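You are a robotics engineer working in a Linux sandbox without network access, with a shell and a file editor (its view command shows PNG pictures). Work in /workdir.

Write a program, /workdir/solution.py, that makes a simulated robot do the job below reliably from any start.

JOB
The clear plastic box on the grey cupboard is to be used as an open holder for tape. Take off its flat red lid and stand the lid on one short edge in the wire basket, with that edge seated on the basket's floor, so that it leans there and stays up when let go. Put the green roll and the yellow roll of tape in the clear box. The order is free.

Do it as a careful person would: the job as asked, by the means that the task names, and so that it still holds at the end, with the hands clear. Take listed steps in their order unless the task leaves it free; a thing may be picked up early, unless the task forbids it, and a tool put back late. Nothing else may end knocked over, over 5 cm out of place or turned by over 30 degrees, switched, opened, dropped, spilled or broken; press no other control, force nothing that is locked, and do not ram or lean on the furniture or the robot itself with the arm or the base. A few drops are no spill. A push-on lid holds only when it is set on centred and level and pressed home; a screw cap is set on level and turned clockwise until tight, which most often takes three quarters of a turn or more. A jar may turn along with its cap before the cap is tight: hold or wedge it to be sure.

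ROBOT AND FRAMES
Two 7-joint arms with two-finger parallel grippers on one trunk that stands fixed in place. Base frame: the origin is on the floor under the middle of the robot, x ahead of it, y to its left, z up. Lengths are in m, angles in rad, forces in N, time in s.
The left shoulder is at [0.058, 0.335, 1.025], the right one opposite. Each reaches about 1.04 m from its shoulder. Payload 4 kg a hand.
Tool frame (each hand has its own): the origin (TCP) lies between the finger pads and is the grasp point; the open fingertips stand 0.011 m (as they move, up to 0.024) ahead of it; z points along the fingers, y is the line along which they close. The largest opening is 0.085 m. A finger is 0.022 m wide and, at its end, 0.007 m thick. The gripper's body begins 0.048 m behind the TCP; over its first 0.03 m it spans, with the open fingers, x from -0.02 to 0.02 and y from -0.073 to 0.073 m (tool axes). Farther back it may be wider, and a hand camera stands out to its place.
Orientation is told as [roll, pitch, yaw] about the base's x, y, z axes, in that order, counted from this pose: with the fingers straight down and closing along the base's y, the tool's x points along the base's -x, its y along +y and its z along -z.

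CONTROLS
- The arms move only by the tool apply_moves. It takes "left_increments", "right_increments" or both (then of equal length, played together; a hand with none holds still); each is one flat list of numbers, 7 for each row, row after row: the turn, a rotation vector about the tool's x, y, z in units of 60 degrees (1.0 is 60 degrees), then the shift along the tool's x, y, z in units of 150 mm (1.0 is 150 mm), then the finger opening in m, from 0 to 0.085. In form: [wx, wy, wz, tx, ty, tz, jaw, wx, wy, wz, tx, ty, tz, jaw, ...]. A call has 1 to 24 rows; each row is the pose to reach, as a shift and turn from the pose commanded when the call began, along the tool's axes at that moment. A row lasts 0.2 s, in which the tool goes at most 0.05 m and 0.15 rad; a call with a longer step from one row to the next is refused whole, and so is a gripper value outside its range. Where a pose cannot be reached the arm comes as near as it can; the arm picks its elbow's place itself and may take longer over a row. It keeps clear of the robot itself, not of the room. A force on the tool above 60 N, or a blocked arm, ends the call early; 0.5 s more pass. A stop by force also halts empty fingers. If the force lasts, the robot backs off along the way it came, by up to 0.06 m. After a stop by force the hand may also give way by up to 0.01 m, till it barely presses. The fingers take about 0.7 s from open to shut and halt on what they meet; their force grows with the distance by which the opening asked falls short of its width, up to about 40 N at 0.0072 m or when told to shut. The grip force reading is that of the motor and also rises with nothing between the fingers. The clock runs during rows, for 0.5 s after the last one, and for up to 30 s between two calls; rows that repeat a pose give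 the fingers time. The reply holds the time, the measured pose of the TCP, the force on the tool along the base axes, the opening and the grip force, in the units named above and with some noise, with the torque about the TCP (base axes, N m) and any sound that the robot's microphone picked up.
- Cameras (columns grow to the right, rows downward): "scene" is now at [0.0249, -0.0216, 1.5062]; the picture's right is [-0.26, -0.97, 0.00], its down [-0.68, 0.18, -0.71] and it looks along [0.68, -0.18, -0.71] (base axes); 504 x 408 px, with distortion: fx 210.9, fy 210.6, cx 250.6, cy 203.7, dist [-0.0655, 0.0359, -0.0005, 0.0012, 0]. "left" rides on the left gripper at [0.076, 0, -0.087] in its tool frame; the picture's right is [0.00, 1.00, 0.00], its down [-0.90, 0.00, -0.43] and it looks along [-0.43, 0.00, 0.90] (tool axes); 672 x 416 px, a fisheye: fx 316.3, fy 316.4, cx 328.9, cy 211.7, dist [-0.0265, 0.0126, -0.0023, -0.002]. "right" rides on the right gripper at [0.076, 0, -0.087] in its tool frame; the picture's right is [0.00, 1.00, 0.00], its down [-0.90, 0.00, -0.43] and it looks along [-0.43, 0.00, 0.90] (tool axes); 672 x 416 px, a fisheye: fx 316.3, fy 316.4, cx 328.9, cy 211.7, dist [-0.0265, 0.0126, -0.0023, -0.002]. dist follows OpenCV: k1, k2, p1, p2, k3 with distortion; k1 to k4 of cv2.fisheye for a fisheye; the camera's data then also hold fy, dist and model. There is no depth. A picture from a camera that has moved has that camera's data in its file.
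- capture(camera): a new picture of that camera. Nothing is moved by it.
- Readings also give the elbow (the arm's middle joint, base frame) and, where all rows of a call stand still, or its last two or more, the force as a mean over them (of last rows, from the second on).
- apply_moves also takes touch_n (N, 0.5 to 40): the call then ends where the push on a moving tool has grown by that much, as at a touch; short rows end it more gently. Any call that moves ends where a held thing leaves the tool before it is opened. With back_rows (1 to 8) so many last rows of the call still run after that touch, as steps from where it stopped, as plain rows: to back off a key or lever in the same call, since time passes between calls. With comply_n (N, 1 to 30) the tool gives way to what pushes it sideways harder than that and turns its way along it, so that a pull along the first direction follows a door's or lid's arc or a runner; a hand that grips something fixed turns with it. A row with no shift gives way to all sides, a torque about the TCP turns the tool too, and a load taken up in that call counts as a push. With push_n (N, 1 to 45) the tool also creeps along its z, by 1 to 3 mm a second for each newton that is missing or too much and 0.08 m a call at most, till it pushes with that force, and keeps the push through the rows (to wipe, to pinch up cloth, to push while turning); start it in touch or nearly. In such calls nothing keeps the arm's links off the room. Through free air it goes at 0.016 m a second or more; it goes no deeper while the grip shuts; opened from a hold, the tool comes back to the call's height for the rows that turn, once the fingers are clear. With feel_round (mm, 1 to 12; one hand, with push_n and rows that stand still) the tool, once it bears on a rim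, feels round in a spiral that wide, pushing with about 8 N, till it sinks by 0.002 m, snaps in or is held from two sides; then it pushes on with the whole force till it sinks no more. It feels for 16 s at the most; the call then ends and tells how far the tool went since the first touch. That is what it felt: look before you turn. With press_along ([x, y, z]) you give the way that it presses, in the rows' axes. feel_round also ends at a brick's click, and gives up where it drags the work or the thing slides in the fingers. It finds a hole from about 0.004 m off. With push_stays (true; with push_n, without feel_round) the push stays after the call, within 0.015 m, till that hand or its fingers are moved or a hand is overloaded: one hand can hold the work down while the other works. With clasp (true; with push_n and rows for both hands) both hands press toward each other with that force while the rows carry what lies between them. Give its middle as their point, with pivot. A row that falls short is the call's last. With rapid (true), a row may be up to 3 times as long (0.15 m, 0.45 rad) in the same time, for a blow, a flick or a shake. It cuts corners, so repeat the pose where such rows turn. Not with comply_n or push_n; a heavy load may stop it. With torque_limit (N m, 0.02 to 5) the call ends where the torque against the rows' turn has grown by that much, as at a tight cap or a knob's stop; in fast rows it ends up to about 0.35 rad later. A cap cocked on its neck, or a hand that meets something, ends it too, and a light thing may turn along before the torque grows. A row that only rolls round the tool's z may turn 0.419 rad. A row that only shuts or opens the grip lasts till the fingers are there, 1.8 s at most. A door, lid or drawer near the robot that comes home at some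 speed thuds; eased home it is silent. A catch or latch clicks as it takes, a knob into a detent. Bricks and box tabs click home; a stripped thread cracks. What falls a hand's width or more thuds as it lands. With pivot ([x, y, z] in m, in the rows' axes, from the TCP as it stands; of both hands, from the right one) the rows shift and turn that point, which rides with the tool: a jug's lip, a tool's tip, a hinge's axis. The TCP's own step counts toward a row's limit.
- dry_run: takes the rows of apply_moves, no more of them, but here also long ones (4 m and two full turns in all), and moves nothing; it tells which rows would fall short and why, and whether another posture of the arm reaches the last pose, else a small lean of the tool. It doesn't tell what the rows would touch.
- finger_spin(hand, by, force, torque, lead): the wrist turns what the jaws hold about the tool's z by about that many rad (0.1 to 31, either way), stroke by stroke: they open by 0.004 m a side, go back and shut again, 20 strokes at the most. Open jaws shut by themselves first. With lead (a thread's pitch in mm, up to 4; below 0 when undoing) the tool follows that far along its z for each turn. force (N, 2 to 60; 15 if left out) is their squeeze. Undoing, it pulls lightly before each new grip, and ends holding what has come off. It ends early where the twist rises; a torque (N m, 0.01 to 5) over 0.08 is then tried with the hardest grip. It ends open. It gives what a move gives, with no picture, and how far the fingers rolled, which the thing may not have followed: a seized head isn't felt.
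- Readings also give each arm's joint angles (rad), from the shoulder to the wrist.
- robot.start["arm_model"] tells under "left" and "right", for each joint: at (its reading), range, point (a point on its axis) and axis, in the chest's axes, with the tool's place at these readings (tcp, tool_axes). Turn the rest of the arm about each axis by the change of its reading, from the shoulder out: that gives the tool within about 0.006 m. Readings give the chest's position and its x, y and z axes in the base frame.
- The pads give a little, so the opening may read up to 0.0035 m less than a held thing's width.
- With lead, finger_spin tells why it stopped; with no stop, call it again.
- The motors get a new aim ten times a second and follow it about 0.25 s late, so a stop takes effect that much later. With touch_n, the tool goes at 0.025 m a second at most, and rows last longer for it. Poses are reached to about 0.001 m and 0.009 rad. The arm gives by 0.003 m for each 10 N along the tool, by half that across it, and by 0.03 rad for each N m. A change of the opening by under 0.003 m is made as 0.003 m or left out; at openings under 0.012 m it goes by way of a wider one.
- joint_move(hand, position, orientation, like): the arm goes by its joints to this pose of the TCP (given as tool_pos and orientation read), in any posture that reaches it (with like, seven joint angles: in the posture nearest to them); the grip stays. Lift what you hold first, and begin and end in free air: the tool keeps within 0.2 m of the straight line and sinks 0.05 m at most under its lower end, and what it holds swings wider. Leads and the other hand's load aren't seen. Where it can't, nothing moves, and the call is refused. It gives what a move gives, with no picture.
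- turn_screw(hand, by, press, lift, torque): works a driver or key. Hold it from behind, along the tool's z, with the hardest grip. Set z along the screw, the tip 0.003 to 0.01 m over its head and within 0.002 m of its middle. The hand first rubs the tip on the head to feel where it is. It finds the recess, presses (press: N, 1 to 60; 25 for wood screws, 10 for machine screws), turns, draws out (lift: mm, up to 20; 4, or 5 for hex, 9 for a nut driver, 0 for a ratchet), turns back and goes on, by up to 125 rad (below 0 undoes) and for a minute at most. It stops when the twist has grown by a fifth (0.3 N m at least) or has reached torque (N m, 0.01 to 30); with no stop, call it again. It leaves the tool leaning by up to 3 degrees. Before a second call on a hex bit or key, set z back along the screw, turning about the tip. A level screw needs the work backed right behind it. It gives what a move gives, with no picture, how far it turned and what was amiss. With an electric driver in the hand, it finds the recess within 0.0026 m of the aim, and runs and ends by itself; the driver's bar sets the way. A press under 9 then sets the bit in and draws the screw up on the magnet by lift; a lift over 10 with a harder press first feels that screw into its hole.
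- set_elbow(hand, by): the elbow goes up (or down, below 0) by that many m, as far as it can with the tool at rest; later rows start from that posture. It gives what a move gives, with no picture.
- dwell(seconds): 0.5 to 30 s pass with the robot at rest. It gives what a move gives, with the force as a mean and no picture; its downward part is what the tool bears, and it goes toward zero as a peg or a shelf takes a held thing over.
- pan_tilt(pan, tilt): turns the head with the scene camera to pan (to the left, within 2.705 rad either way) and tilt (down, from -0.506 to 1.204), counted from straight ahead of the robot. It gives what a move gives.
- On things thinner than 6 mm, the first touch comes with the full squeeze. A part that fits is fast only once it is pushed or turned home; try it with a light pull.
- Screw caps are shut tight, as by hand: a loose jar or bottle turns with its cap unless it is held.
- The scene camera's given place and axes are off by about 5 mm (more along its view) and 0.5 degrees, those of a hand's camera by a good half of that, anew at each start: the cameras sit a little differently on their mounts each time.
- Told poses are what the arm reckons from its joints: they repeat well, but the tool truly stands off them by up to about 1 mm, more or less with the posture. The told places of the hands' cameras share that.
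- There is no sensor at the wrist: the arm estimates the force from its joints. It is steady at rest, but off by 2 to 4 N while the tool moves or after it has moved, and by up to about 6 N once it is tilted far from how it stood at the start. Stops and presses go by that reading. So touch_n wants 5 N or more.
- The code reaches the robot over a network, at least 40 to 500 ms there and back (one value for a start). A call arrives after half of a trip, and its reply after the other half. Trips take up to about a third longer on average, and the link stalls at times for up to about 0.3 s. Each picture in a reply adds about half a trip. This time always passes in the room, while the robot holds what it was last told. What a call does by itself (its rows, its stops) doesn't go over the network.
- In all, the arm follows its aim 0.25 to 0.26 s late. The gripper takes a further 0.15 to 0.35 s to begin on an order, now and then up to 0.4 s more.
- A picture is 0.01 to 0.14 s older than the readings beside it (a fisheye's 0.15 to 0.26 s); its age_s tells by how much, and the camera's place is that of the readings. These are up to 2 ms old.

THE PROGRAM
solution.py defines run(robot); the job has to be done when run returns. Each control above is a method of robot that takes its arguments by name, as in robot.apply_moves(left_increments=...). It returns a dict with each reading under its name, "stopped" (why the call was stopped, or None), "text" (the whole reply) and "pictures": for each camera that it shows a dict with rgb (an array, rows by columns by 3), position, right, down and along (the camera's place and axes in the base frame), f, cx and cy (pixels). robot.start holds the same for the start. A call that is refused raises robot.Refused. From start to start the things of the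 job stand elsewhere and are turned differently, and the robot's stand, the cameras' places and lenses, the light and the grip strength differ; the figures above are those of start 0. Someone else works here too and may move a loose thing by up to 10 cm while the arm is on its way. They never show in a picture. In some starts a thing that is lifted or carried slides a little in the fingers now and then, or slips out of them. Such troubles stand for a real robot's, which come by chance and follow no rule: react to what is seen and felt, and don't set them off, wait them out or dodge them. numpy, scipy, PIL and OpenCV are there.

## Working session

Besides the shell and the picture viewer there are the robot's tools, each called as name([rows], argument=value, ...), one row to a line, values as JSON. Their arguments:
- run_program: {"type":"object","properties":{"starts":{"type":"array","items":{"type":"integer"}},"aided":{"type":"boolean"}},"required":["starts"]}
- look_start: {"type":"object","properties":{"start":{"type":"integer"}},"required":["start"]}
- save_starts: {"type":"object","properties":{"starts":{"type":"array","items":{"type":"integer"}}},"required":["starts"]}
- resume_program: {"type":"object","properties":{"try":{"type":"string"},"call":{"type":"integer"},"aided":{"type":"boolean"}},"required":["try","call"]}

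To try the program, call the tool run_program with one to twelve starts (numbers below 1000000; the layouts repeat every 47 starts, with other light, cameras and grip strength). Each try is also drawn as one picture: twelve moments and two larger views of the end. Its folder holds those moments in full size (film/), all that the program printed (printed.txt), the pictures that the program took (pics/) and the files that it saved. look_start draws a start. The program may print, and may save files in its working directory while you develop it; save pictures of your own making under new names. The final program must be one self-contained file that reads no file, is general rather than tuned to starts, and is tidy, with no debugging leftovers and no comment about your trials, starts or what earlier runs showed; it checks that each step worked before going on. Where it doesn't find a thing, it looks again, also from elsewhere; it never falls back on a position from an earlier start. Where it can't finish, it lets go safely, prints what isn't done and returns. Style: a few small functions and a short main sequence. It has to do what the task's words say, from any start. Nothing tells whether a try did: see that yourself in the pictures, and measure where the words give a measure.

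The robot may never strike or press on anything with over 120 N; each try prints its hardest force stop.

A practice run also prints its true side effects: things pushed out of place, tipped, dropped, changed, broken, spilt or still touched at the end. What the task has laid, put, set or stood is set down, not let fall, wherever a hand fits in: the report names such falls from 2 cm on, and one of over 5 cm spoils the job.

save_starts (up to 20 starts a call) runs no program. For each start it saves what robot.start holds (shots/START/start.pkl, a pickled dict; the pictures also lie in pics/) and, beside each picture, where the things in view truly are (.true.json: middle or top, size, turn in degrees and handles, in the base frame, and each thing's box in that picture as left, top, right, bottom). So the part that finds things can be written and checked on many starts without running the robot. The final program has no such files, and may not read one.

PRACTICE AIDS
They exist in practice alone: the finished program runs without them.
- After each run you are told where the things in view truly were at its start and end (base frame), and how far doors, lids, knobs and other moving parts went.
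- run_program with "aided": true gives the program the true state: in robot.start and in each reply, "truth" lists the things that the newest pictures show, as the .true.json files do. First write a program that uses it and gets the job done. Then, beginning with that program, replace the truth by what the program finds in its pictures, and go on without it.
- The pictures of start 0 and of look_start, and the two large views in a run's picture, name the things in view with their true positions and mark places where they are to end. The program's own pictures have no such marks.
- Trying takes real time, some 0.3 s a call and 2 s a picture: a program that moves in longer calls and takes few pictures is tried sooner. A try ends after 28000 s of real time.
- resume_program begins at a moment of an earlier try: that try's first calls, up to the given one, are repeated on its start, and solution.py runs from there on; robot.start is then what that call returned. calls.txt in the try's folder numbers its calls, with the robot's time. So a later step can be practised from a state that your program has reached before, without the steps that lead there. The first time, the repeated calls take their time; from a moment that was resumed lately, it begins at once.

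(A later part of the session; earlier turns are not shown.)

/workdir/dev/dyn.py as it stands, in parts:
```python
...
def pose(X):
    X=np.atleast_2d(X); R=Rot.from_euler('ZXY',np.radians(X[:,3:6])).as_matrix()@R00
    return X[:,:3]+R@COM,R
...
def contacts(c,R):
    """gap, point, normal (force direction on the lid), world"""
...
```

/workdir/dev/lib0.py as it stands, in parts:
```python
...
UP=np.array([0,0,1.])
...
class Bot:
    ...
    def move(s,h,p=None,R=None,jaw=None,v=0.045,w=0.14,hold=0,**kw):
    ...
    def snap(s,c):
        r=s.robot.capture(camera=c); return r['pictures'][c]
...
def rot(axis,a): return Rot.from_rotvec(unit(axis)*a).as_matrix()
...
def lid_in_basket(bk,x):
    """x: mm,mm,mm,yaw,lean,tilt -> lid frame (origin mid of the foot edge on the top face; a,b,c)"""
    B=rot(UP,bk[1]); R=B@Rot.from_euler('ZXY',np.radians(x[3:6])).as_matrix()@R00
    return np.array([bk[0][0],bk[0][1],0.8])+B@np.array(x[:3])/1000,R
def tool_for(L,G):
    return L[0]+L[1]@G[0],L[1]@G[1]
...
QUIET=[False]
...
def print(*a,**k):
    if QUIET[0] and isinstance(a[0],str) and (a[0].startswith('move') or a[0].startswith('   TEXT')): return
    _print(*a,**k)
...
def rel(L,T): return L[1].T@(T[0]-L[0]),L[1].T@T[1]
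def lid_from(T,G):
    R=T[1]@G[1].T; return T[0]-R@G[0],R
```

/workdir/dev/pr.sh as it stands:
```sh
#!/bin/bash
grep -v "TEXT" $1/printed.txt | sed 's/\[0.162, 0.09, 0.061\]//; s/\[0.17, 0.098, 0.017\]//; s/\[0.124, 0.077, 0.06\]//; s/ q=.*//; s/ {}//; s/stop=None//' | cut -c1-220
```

```bash
cd /workdir && cat > dev/path.py <<'EOF'
import sys; sys.path.insert(0,'dev')
from dyn import *
np.set_printoptions(suppress=True,linewidth=220)
def plan(F,seed=0):
    F=np.array(F,float); rng=np.random.default_rng(seed)
    def score(S,M):
        P=np.vstack([np.linspace(S,M,30),np.linspace(M,F,16)[1:-1]]); d=contacts(*pose(P))[0].min(1)
        want=np.r_[np.linspace(7,2.0,30),np.linspace(2.0,0,16)[1:-1]]
        return np.sum(np.maximum(want-d,0)**2)+0.002*np.sum((M-F)[3:]**2)+0.002*np.sum((S-M)[3:]**2),d
    M=F.copy(); M[2]+=3; S=M.copy(); S[2]=70; S[4]=M[4]=min(F[4],10); S[0]-=10; M[0]-=5
    best=score(S,M)[0]
    for it in range(2500):
        s=2 if it<1200 else 0.6
        S2=S+rng.normal(0,s,6)*(rng.random(6)<0.3); S2[2]=70; M2=M+rng.normal(0,s,6)*(rng.random(6)<0.3)
        v=score(S2,M2)[0]
        if v<best: best,S,M=v,S2,M2
    return S,M,F,score(S,M)[1]
if __name__=='__main__':
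    for F in eval(sys.argv[1]):
        S,M,F,d=plan(F); print([S.round(1).tolist(),M.round(1).tolist(),F.tolist()],',  #',d[::5].round(1))
EOF
python3 dev/path.py "[[49,-3.5,24.6,-119,28,9],[48,-8,25,-119,32,4],[38,-13.4,20.7,-121,9,-10],[54.4,2.7,22.9,-100,15.4,7.4],[33.6,-12.2,18.9,-121.7,-1,-11],[29.7,5.9,15.5,-123.4,-29,3]]" | tee /tmp/paths.txt
cat > dev/e22.py <<'EOF'
G0=(np.array([-0.048,0.1267,0.0086]),np.array([[0.017,0.0072,0.9998],[0.9999,-0.0001,-0.017],[-0.0,1.0,-0.0072]]))
def flip(x): return [-x[0],-x[1],x[2],x[3]+180,x[4],x[5]]
def truth(b,name): return [t for t in b.r['truth'] if t['name']==name][0]
def regauge(b,h,G,bk):
    from scipy.optimize import brentq
    b.move(h,*tool_for(lid_in_basket(bk,[-35,0,85,61,0,12]),G),hold=2); t=truth(b,'lid'); L=lid_from(b.pose(h),G)
    ext=t['foot_top_z'][1]-t['foot_top_z'][0]
    f=lambda a:np.abs((L[1]@rot(UP,a))[2])@[0.098,0.17,0.017]-ext
    a=min(np.radians(np.arange(-11,11,0.1)),key=lambda a:abs(f(a))); R=L[1]@rot(UP,a)
    G=rel((np.array(t['centre'])-R@[0,0.085,0.0085],R),b.pose(h)); print('  regauge',np.degrees(a).round(1),G[0].round(4)); return G
def state(b):
    t=truth(b,'lid'); k=truth(b,'wire basket'); q=rot(UP,-np.radians(k['yaw']))@(np.array(t['centre'])-[k['centre'][0],k['centre'][1],0.8])*1000
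    return f"c {q.round(0)} tilt {90-t['tilt']} yaw {(t['yaw']-k['yaw'])%360} foot {t['foot_top_z']} bk {k['centre']} {k['yaw']} {k['tilt']}"
def run(robot):
    b=Bot(robot); b.jaw={'left':0.04,'right':0.0}; h='right'; QUIET[0]=True; G=G0
    for S,M,F in PATHS:
        k=truth(b,'wire basket'); bk=(k['centre'],np.radians(k['yaw']-180)); print('POSE',F)
        G=regauge(b,h,G,bk)
        at=lambda x:tool_for(lid_in_basket(bk,flip(x)),G)
        b.move(h,*at(S)); b.move(h,*at(M),v=0.005,w=0.03,hold=2); F0=np.array(b.r[h+'_wrist_force'])
        b.move(h,*at(F),v=0.004,w=0.03,hold=2); print('  at F',state(b),(b.r[h+'_wrist_force']-F0).round(1))
        b.move(h,b.cmd[h][0]-0.002*UP,v=0.001,hold=2); print('  -2  ',state(b),(b.r[h+'_wrist_force']-F0).round(1))
        for j in(0.021,0.03,0.045,0.06,0.075):
            b.move(h,jaw=j,hold=1); print('  jaw',j,state(b))
        b.r=robot.dwell(seconds=8); print('  dwell',state(b)); b.snap('left')
        for j in(0.06,0.045,0.03,0.02,0.0): b.move(h,jaw=j)
        b.move(h,*at(M),v=0.004,w=0.03); b.move(h,*at(S),v=0.005,w=0.03)
        if b.r[h+'_grip_width']<0.01: print('lost'); return
EOF
(cat dev/lib0.py; echo 'PATHS=['; cat /tmp/paths.txt; echo ']'; cat dev/e22.py) > solution.py
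```

```text
[[40.4, -20.9, 70.0, -119.0, 27.9, 9.0], [46.3, -12.2, 42.6, -119.0, 27.9, 9.0], [49.0, -3.5, 24.6, -119.0, 28.0, 9.0]] ,  # [14.1 12.   9.9  7.9  6.7  5.3  3.2  4.2  0.8]
[[47.1, 7.8, 70.0, -119.0, 31.9, 4.1], [48.3, -16.7, 49.8, -119.0, 31.9, 4.0], [48.0, -8.0, 25.0, -119.0, 32.0, 4.0]] ,  # [16.  13.5  8.9  7.   7.1  7.1  4.8  2.   0.8]
[[32.6, -19.9, 70.0, -121.0, 9.0, -10.0], [45.9, -13.8, 42.4, -121.0, 9.0, -10.0], [38.0, -13.4, 20.7, -121.0, 9.0, -10.0]] ,  # [10.5  9.1  8.   7.7  8.3  9.   3.8  2.8  1.2]
[[44.1, 5.7, 70.0, -100.0, 15.4, 7.4], [42.6, -3.4, 31.9, -100.0, 15.4, 7.4], [54.4, 2.7, 22.9, -100.0, 15.4, 7.4]] ,  # [20.3 18.6 16.9 13.8  7.5  6.3  3.1  2.   0.9]
[[36.0, -15.4, 70.0, -121.7, -1.1, -11.0], [41.8, -7.4, 43.0, -121.7, -1.1, -11.0], [33.6, -12.2, 18.9, -121.7, -1.0, -11.0]] ,  # [17.  13.  13.4 12.9 12.4  9.4  6.3  3.8  1.9]
[[27.0, 0.8, 70.0, -124.3, -23.7, 0.1], [47.1, -21.8, 37.2, -124.4, -23.7, -0.2], [29.7, 5.9, 15.5, -123.4, -29.0, 3.0]] ,  # [16.2 12.8  9.5 12.2 10.2  9.7  3.8  1.6  1. ]
```

resume_program(try="runs/024_start13", call=50, aided=true)

```text
start 13: the program ran to its end; ended at 299 s after 114 calls; force stops 0; side effects: store box/cap is still touched; picture: runs/026_start13/film.png
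truly, at the start (base frame, m): store box middle [0.78, -0.094, 0.83], turned 43.0 degrees; lid middle [0.78, -0.094, 0.859], turned 43.0 degrees; wire basket middle [0.876, 0.01, 0.83], turned 136.0 degrees; insulating tape middle [0.615, -0.105, 0.809], turned -49.0 degrees; insulating tape middle [0.544, -0.203, 0.809], turned 36.0 degrees
truly, at the end (base frame, m): store box middle [0.78, -0.093, 0.83], turned 43.0 degrees; lid middle [0.852, 0.049, 0.96], turned 87.0 degrees; wire basket middle [0.872, -0.002, 0.83], turned 124.0 degrees; insulating tape middle [0.615, -0.105, 0.809], turned -49.0 degrees; insulating tape middle [0.544, -0.203, 0.809], turned 36.0 degrees; buffed ring middle [0.807, 0.09, 0.801], turned 53.0 degrees; buffed ring middle [0.824, 0.123, 0.801], turned -47.0 degrees; cleaner timer dial middle [0.942, 0.186, 0.862], turned to 0.0 degrees (shut 0.0, open 150.0); ultrasonic cleaner middle [1.028, 0.153, 0.861], turned -137.0 degrees; cleaner start key middle [1.002, 0.228, 0.856], slid to -0.0 (shut 0.0, open 0.002); cleaner lid middle [1.034, 0.147, 0.926], turned to -0.0 degrees (shut 0.0, open 105.0); ultrasonic cleaner cord middle [1.087, -0.022, 0.836]; ultrasonic cleaner plug middle [1.105, -0.075, 0.98], turned -137.0 degrees
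truly, parts that move: cleaner timer dial turns from 0 (shut) to 150 (open) degrees: 0 at the start, 0 to 0 on the way, 0 at the end; cleaner start key slides from 0 (shut) to 2 (open) mm: -0 at the start, -0 to -0 on the way, -0 at the end; cleaner lid turns from 0 (shut) to 105 (open) degrees: -0 at the start, -0 to -0 on the way, -0 at the end
1] bk [0.873, -0.002, 0.83] 128.0 0
  jaw 0.03 c [ 20.  -2. 100.] tilt 15 yaw 194.0 foot [0.81, 0.99] bk [0.873, -0.002, 0.83] 128.0 0
  jaw 0.045 c [17. -1. 99.] tilt 18 yaw 189.0 foot [0.81, 0.988] bk [0.873, -0.002, 0.83] 128.0 0
  jaw 0.06 c [13.  1. 98.] tilt 21 yaw 184.0 foot [0.811, 0.986] bk [0.873, -0.002, 0.83] 128.0 0
  jaw 0.075 c [10.  3. 96.] tilt 24 yaw 178.0 foot [0.811, 0.982] bk [0.873, -0.002, 0.83] 128.0 0
  dwell c [10.  3. 96.] tilt 24 yaw 178.0 foot [0.811, 0.982] bk [0.873, -0.002, 0.83] 128.0 0
POSE [33.6, -12.2, 18.9, -121.7, -1.0, -11.0]
  regauge 3.9 [-0.0321  0.1465  0.0011]
  at F c [ 40.   6. 103.] tilt -3 yaw 40.0 foot [0.81, 0.995] bk [0.875, -0.003, 0.83] 127.0 0 [0.  2.9 1. ]
  -2   c [ 39.   6. 102.] tilt -3 yaw 41.0 foot [0.809, 0.994] bk [0.874, -0.003, 0.83] 126.0 0 [-0.4  2.1  1.1]
  jaw 0.021 c [ 39.   3. 100.] tilt -5 yaw 30.0 foot [0.808, 0.991] bk [0.874, -0.003, 0.83] 126.0 0
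  jaw 0.03 c [ 41.   1. 100.] tilt -7 yaw 21.0 foot [0.808, 0.991] bk [0.874, -0.003, 0.83] 126.0 0
  jaw 0.045 c [44. -1. 99.] tilt -10 yaw 8.0 foot [0.808, 0.99] bk [0.874, -0.003, 0.83] 126.0 0
  jaw 0.06 c [47. -2. 98.] tilt -13 yaw 1.0 foot [0.808, 0.989] bk [0.874, -0.003, 0.83] 126.0 0
  jaw 0.075 c [51. -3. 97.] tilt -17 yaw 358.0 foot [0.807, 0.987] bk [0.874, -0.003, 0.83] 126.0 0
  dwell c [51. -3. 97.] tilt -17 yaw 358.0 foot [0.807, 0.987] bk [0.874, -0.003, 0.83] 126.0 0
POSE [29.7, 5.9, 15.5, -123.4, -29.0, 3.0]
  regauge -6.2 [-0.0442  0.1438  0.0045]
  at F c [ 58. -25.  94.] tilt -31 yaw 315.0 foot [0.814, 0.974] bk [0.866, -0.009, 0.83] 126.0 0 [2.2 2.8 0.1]
  -2   c [ 58. -25.  94.] tilt -31 yaw 315.0 foot [0.814, 0.974] bk [0.866, -0.009, 0.83] 126.0 0 [1.9 4.1 1.3]
  jaw 0.021 c [ 58. -25.  93.] tilt -33 yaw 316.0 foot [0.814, 0.972] bk [0.866, -0.01, 0.83] 126.0 0
  jaw 0.03 c [ 61. -25.  92.] tilt -34 yaw 317.0 foot [0.815, 0.969] bk [0.866, -0.01, 0.83] 126.0 0
  jaw 0.045 c [ 63. -26.  90.] tilt -38 yaw 318.0 foot [0.815, 0.964] bk [0.866, -0.01, 0.83] 126.0 0
  jaw 0.06 c [ 65. -26.  87.] tilt -41 yaw 320.0 foot [0.816, 0.959] bk [0.866, -0.01, 0.83] 126.0 0
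  jaw 0.075 c [ 67. -27.  85.] tilt -43 yaw 323.0 foot [0.817, 0.953] bk [0.866, -0.01, 0.83] 126.0 0
  dwell c [ 67. -27.  85.] tilt -43 yaw 323.0 foot [0.817, 0.953] bk [0.866, -0.01, 0.83] 126.0 0
   STOP None err 0.014 0.031 [0.435, 1.307, -0.752, 1.136, -0.552, -1.262, 1.44]
   STOP None err 0.0139 0.038 [0.403, 1.21, -0.81, 1.189, -0.621, -1.299, 1.466]
```

```bash
cd /workdir && dev/pr.sh runs/026_start13 | cut -c1-130 | head -42
```

```text
POSE [49.0, -3.5, 24.6, -119.0, 28.0, 9.0]
  regauge 0.7 [-0.0466  0.1275  0.0088]
  at F c [ 1.  6. 95.] tilt 28 yaw 172.0 foot [0.809, 0.98] bk [0.875, 0.008, 0.83] 135.0 0 [-0.3 -0.4 -1. ]
  -2   c [ 1.  6. 94.] tilt 28 yaw 172.0 foot [0.809, 0.979] bk [0.875, 0.008, 0.83] 135.0 0 [-0.3 -0.9  1.8]
  jaw 0.021 c [ 1.  8. 93.] tilt 29 yaw 167.0 foot [0.81, 0.976] bk [0.875, 0.009, 0.83] 135.0 0
  jaw 0.03 c [-1.  9. 92.] tilt 31 yaw 164.0 foot [0.811, 0.972] bk [0.875, 0.009, 0.83] 135.0 0
  jaw 0.045 c [-4. 12. 90.] tilt 35 yaw 161.0 foot [0.812, 0.967] bk [0.875, 0.009, 0.83] 135.0 0
  jaw 0.06 c [-5. 13. 88.] tilt 38 yaw 159.0 foot [0.814, 0.962] bk [0.875, 0.009, 0.83] 135.0 0
  jaw 0.075 c [-5. 13. 88.] tilt 38 yaw 159.0 foot [0.814, 0.962] bk [0.875, 0.009, 0.83] 135.0 0
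  dwell c [-5. 13. 88.] tilt 38 yaw 159.0 foot [0.814, 0.962] bk [0.875, 0.009, 0.83] 135.0 0
POSE [48.0, -8.0, 25.0, -119.0, 32.0, 4.0]
  regauge 4.8 [-0.0392  0.1328  0.0088]
  at F c [-1. 11. 92.] tilt 32 yaw 159.0 foot [0.813, 0.972] bk [0.875, 0.007, 0.83] 134.0 0 [-0.3  1.2  2.2]
  -2   c [-1. 11. 91.] tilt 32 yaw 159.0 foot [0.812, 0.97] bk [0.875, 0.007, 0.83] 134.0 0 [-0.5  0.9  3.8]
  jaw 0.021 c [-1. 12. 90.] tilt 34 yaw 158.0 foot [0.812, 0.968] bk [0.875, 0.007, 0.83] 134.0 0
  jaw 0.03 c [-2. 13. 89.] tilt 36 yaw 156.0 foot [0.813, 0.965] bk [0.875, 0.007, 0.83] 134.0 0
  jaw 0.045 c [-4. 14. 88.] tilt 39 yaw 155.0 foot [0.816, 0.959] bk [0.875, 0.007, 0.83] 134.0 0
  jaw 0.06 c [-7. 15. 86.] tilt 42 yaw 155.0 foot [0.817, 0.955] bk [0.875, 0.007, 0.83] 134.0 0
  jaw 0.075 c [-7. 15. 86.] tilt 42 yaw 155.0 foot [0.817, 0.955] bk [0.875, 0.007, 0.83] 134.0 0
  dwell c [-7. 15. 86.] tilt 42 yaw 155.0 foot [0.817, 0.955] bk [0.875, 0.007, 0.83] 134.0 0
POSE [38.0, -13.4, 20.7, -121.0, 9.0, -10.0]
  regauge -1.3 [-0.0378  0.1437  0.0023]
  at F c [ 32.   9. 103.] tilt 7 yaw 90.0 foot [0.81, 0.995] bk [0.874, -0.002, 0.83] 129.0 0 [0.  1.  0.7]
  -2   c [ 30.   9. 101.] tilt 7 yaw 91.0 foot [0.808, 0.994] bk [0.873, -0.001, 0.83] 128.0 0 [-0.5  0.6  0.3]
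  jaw 0.021 c [ 30.   9. 101.] tilt 6 yaw 91.0 foot [0.808, 0.993] bk [0.873, -0.001, 0.83] 128.0 0
  jaw 0.03 c [ 30.   9. 101.] tilt 6 yaw 91.0 foot [0.808, 0.993] bk [0.873, -0.001, 0.83] 128.0 0
  jaw 0.045 c [ 30.   9. 101.] tilt 6 yaw 91.0 foot [0.808, 0.993] bk [0.873, -0.001, 0.83] 128.0 0
  jaw 0.06 c [ 30.   9. 101.] tilt 6 yaw 91.0 foot [0.808, 0.993] bk [0.873, -0.001, 0.83] 128.0 0
  jaw 0.075 c [ 30.   9. 101.] tilt 6 yaw 91.0 foot [0.808, 0.993] bk [0.873, -0.001, 0.83] 128.0 0
  dwell c [ 30.   9. 101.] tilt 6 yaw 91.0 foot [0.808, 0.993] bk [0.873, -0.001, 0.83] 128.0 0
POSE [54.4, 2.7, 22.9, -100.0, 15.4, 7.4]
  regauge 0.6 [-0.0379  0.144   0.0024]
  at F c [ 23.  -3. 102.] tilt 12 yaw 202.0 foot [0.811, 0.993] bk [0.873, -0.001, 0.83] 128.0 0 [ 2.2  0.8 -0.4]
  -2   c [ 24.  -3. 101.] tilt 12 yaw 202.0 foot [0.81, 0.991] bk [0.873, -0.002, 0.83] 128.0 0 [1.3 0.5 1.4]
  jaw 0.021 c [ 23.  -3. 100.] tilt 13 yaw 199.0 foot [0.81, 0.991] bk [0.873, -0.002, 0.83] 128.0 0
  jaw 0.03 c [ 20.  -2. 100.] tilt 15 yaw 194.0 foot [0.81, 0.99] bk [0.873, -0.002, 0.83] 128.0 0
  jaw 0.045 c [17. -1. 99.] tilt 18 yaw 189.0 foot [0.81, 0.988] bk [0.873, -0.002, 0.83] 128.0 0
  jaw 0.06 c [13.  1. 98.] tilt 21 yaw 184.0 foot [0.811, 0.986] bk [0.873, -0.002, 0.83] 128.0 0
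  jaw 0.075 c [10.  3. 96.] tilt 24 yaw 178.0 foot [0.811, 0.982] bk [0.873, -0.002, 0.83] 128.0 0
  dwell c [10.  3. 96.] tilt 24 yaw 178.0 foot [0.811, 0.982] bk [0.873, -0.002, 0.83] 128.0 0
POSE [33.6, -12.2, 18.9, -121.7, -1.0, -11.0]
  regauge 3.9 [-0.0321  0.1465  0.0011]
```

```bash
cd /workdir; ls; ls dev; cat dev/lib0.py; cat dev/e22.py
```

```text
dev
ls_true.py
m.png
pics
runs
sheet0.png
sheet12.png
sheet24.png
shots
solution.py
start0
cam.py
dyn.py
e1.py
e10.py
e11.py
e12.py
e13.py
e14.py
e15.py
e16.py
e17.py
e18.py
e19.py
e2.py
e20.py
e21.py
e22.py
e3.py
e4.py
e5.py
e6.py
e7.py
e8.py
e9.py
fit.py
fit2.py
lib0.py
mont.py
path.py
pr.sh
srch.py
srch2.py
import numpy as np, cv2, pickle
from scipy.spatial.transform import Rotation as Rot
R0=np.diag([-1.,1.,-1.])
UP=np.array([0,0,1.])
def unit(v):
    v=np.asarray(v,float); return v/np.linalg.norm(v)
def pose_of(r,h):
    return np.array(r[h+'_tool_pos']), Rot.from_euler('xyz',r[h+'_orientation']).as_matrix()@R0
def frame(z,x):
    z=unit(z); x=unit(np.asarray(x,float)-z*(np.asarray(x,float)@z)); return np.column_stack([x,np.cross(z,x),z])
def rpy(R): return Rot.from_matrix(R@R0).as_euler('xyz').tolist()
def hdir(a): return np.array([np.cos(a),np.sin(a),0.])
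CAM_P=np.array([0.076,0,-0.087]); CAM_Z=unit([-0.43,0,0.90])
class Bot:
    def __init__(s,robot):
        s.robot=robot; s.r=robot.start; s.jaw={h:min(0.085,s.r[h+'_grip_width']) for h in('left','right')}
        s.cmd={h:pose_of(s.r,h) for h in('left','right')}
    def pose(s,h): return pose_of(s.r,h)
    def rows(s,h,p,R,jaw,v=0.045,w=0.14):
        p0,Ra=s.cmd[h]
        d=Ra.T@(p-p0); rv=Rot.from_matrix(Ra.T@R).as_rotvec()
        n=max(1,int(np.ceil(max(np.linalg.norm(d)/v,np.linalg.norm(rv)/w))))
        return d,rv,n
    def move(s,h,p=None,R=None,jaw=None,v=0.045,w=0.14,hold=0,**kw):
        p=s.cmd[h][0] if p is None else np.array(p,float); R=s.cmd[h][1] if R is None else R
        if jaw is not None: s.jaw[h]=jaw
        while True:
            d,rv,n=s.rows(h,p,R,s.jaw[h],v,w)
            m=min(n,24-hold); rows=[]
            for i in list(range(1,m+1))+[m]*hold:
                rows+=list(rv*i/n/(np.pi/3))+list(d*i/n/0.15)+[s.jaw[h]]
            s.r=s.robot.apply_moves(**{h+'_increments':[float(x) for x in rows]},**kw)
            p0,Ra=s.cmd[h]
            s.cmd[h]=(p0+Ra@d*m/n,Ra@Rot.from_rotvec(rv*m/n).as_matrix())
            pm,Rm=s.pose(h)
            err=np.linalg.norm(pm-s.cmd[h][0]); ae=np.linalg.norm(Rot.from_matrix(Rm.T@s.cmd[h][1]).as_rotvec())
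            print(f"move {h} t={s.r['t']} p={pm.round(4)} err={err:.4f} ae={ae:.3f} F={s.r[h+'_wrist_force']} T={s.r[h+'_ft_torque']} w={s.r[h+'_grip_width']} gf={s.r[h+'_gripper_force']} stop={s.r['stopped']} q={s.r[h+'_joint angles']}")
            if s.r['stopped'] or err>0.008 or ae>0.08:
                print('   STOP',s.r['stopped'],'err',round(err,4),round(ae,3),s.r[h+'_joint angles'])
                s.cmd[h]=(pm,Rm); return False
            if m==n: return True
    def jmove(s,h,p,R,like=None):
        kw={} if like is None else {'like':[float(x) for x in like]}
        s.r=s.robot.joint_move(hand=h,position=[float(x) for x in p],orientation=rpy(R),**kw)
        s.cmd[h]=s.pose(h)
        print(f"jmove {h} t={s.r['t']} p={s.cmd[h][0].round(4)} stop={s.r['stopped']} q={s.r[h+'_joint angles']}")
    def snap(s,c):
        r=s.robot.capture(camera=c); return r['pictures'][c]
def look_pose(target,cam_dir,dist,up_hint):
    """tool pose whose camera looks along cam_dir at target, tool x toward up_hint"""
    c=frame(cam_dir,up_hint)
    a=np.arctan2(0.43,0.90)
    R=c@Rot.from_rotvec([0,a,0]).as_matrix()
    return np.array(target)-unit(cam_dir)*dist-R@CAM_P,R
def show(b,names=('lid','store box','wire basket'),cam=None):
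    r=b.r
    if cam: r=b.robot.capture(camera=cam)
    for t in r.get('truth',[]):
        if t['name'] in names: print('      ',t['name'],t['centre'],t['size'],'yaw',t['yaw'],'tilt',t['tilt'],t['foot_top_z'],{k:v for k,v in t.items() if k not in('name','centre','size','yaw','tilt','foot_top_z','box')})
    return {t['name']:t for t in r.get('truth',[])}
def rot(axis,a): return Rot.from_rotvec(unit(axis)*a).as_matrix()
SH={'left':np.array([0.06,0.33,1.025]),'right':np.array([0.06,-0.33,1.025])}
SG={'left':np.array([-1,1,1,1,1,1,1]),'right':np.array([1,1,-1,1,-1,1,-1])}
L1,L2,L3=0.4208,0.3143,0.3095
LIM=np.array([3.054,2.199,3.054,2.53,3.054,2.042,3.054])
def _zy(Rp,d,flip=False):
    l=Rp.T@d; a=np.arctan2(l[1],l[0]); b=np.arccos(np.clip(l[2],-1,1))
    if flip: a,b=a-np.pi*np.sign(a),-b
    ca,sa,cb,sb=np.cos(a),np.sin(a),np.cos(b),np.sin(b)
    return a,b,Rp@np.array([[ca*cb,-sa,ca*sb],[sa*cb,ca,sa*sb],[-sb,0,cb]])
def ik(h,p,R,sw,flip):
    W=p-L3*R[:,2]; v=W-SH[h]; D=np.linalg.norm(v)
    if D>L1+L2-1e-4: return None
    v=v/D; a=(L1*L1-L2*L2+D*D)/(2*D); r=np.sqrt(max(L1*L1-a*a,0))
    up=unit(UP-v*v[2]); out=np.cross(up,v)*(1 if h=='left' else -1)
    E=SH[h]+a*v+r*(np.cos(sw)*up+np.sin(sw)*out)
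    q1,q2,Ra=_zy(np.eye(3),unit(E-SH[h])); q3,q4,Rb=_zy(Ra,unit(W-E)); q5,q6,Rc=_zy(Rb,R[:,2],flip)
    x=Rc.T@(-R[:,0]); q7=np.arctan2(x[1],x[0])
    return np.array([q1,q2,q3,q4,q5,q6,q7])*SG[h]
def posture(h,poses,sws=(0,0.3,0.6,-0.3,0.9)):
    best=None
    for sw in sws:
        for flip in(False,True):
            Q=[ik(h,p,R,sw,flip) for p,R in poses]
            if any(q is None for q in Q): return None
            Q=np.unwrap(np.array(Q),axis=0)
            m=min((LIM-np.abs(Q)).min(),0.7)-0.3*abs(sw-0.2)
            if best is None or m>best[0]: best=(m,Q[0],sw,flip)
    return best
def goto(b,h,p,R,then=()):
    m=posture(h,[(p,R)]+list(then))
    print('  posture',None if m is None else (round(m[0],2),m[1].round(2),m[2:]))
    b.jmove(h,p,R,m[1])
R00=np.array([[1,0,0],[0,0,-1],[0,1,0.]])
def lid_in_basket(bk,x):
    """x: mm,mm,mm,yaw,lean,tilt -> lid frame (origin mid of the foot edge on the top face; a,b,c)"""
    B=rot(UP,bk[1]); R=B@Rot.from_euler('ZXY',np.radians(x[3:6])).as_matrix()@R00
    return np.array([bk[0][0],bk[0][1],0.8])+B@np.array(x[:3])/1000,R
def tool_for(L,G):
    return L[0]+L[1]@G[0],L[1]@G[1]
def tr(b,cam=None):
    r=b.robot.capture(camera=cam) if cam else b.r
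    T={t['name']:t for t in r['truth']}
    return ' | '.join(f"{k} {T[k]['centre']} y{T[k]['yaw']} t{T[k]['tilt']} {T[k]['foot_top_z']}" for k in('lid','wire basket') if k in T)
QUIET=[False]
_print=print
def print(*a,**k):
    if QUIET[0] and isinstance(a[0],str) and (a[0].startswith('move') or a[0].startswith('   TEXT')): return
    _print(*a,**k)
def lid_level(t,sign=1):
    c=np.array(t['centre']); c[2]=t['foot_top_z'][1]; u=hdir(np.radians(t['yaw']))*sign
    return c-0.085*u,np.column_stack([np.cross(u,-UP),u,-UP])
def rel(L,T): return L[1].T@(T[0]-L[0]),L[1].T@T[1]
def lid_from(T,G):
    R=T[1]@G[1].T; return T[0]-R@G[0],R
G0=(np.array([-0.048,0.1267,0.0086]),np.array([[0.017,0.0072,0.9998],[0.9999,-0.0001,-0.017],[-0.0,1.0,-0.0072]]))
def flip(x): return [-x[0],-x[1],x[2],x[3]+180,x[4],x[5]]
def truth(b,name): return [t for t in b.r['truth'] if t['name']==name][0]
def regauge(b,h,G,bk):
    from scipy.optimize import brentq
    b.move(h,*tool_for(lid_in_basket(bk,[-35,0,85,61,0,12]),G),hold=2); t=truth(b,'lid'); L=lid_from(b.pose(h),G)
    ext=t['foot_top_z'][1]-t['foot_top_z'][0]
    f=lambda a:np.abs((L[1]@rot(UP,a))[2])@[0.098,0.17,0.017]-ext
    a=min(np.radians(np.arange(-11,11,0.1)),key=lambda a:abs(f(a))); R=L[1]@rot(UP,a)
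    G=rel((np.array(t['centre'])-R@[0,0.085,0.0085],R),b.pose(h)); print('  regauge',np.degrees(a).round(1),G[0].round(4)); return G
def state(b):
    t=truth(b,'lid'); k=truth(b,'wire basket'); q=rot(UP,-np.radians(k['yaw']))@(np.array(t['centre'])-[k['centre'][0],k['centre'][1],0.8])*1000
    return f"c {q.round(0)} tilt {90-t['tilt']} yaw {(t['yaw']-k['yaw'])%360} foot {t['foot_top_z']} bk {k['centre']} {k['yaw']} {k['tilt']}"
def run(robot):
    b=Bot(robot); b.jaw={'left':0.04,'right':0.0}; h='right'; QUIET[0]=True; G=G0
    for S,M,F in PATHS:
        k=truth(b,'wire basket'); bk=(k['centre'],np.radians(k['yaw']-180)); print('POSE',F)
        G=regauge(b,h,G,bk)
        at=lambda x:tool_for(lid_in_basket(bk,flip(x)),G)
        b.move(h,*at(S)); b.move(h,*at(M),v=0.005,w=0.03,hold=2); F0=np.array(b.r[h+'_wrist_force'])
        b.move(h,*at(F),v=0.004,w=0.03,hold=2); print('  at F',state(b),(b.r[h+'_wrist_force']-F0).round(1))
        b.move(h,b.cmd[h][0]-0.002*UP,v=0.001,hold=2); print('  -2  ',state(b),(b.r[h+'_wrist_force']-F0).round(1))
        for j in(0.021,0.03,0.045,0.06,0.075):
            b.move(h,jaw=j,hold=1); print('  jaw',j,state(b))
        b.r=robot.dwell(seconds=8); print('  dwell',state(b)); b.snap('left')
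        for j in(0.06,0.045,0.03,0.02,0.0): b.move(h,jaw=j)
        b.move(h,*at(M),v=0.004,w=0.03); b.move(h,*at(S),v=0.005,w=0.03)
        if b.r[h+'_grip_width']<0.01: print('lost'); return
```

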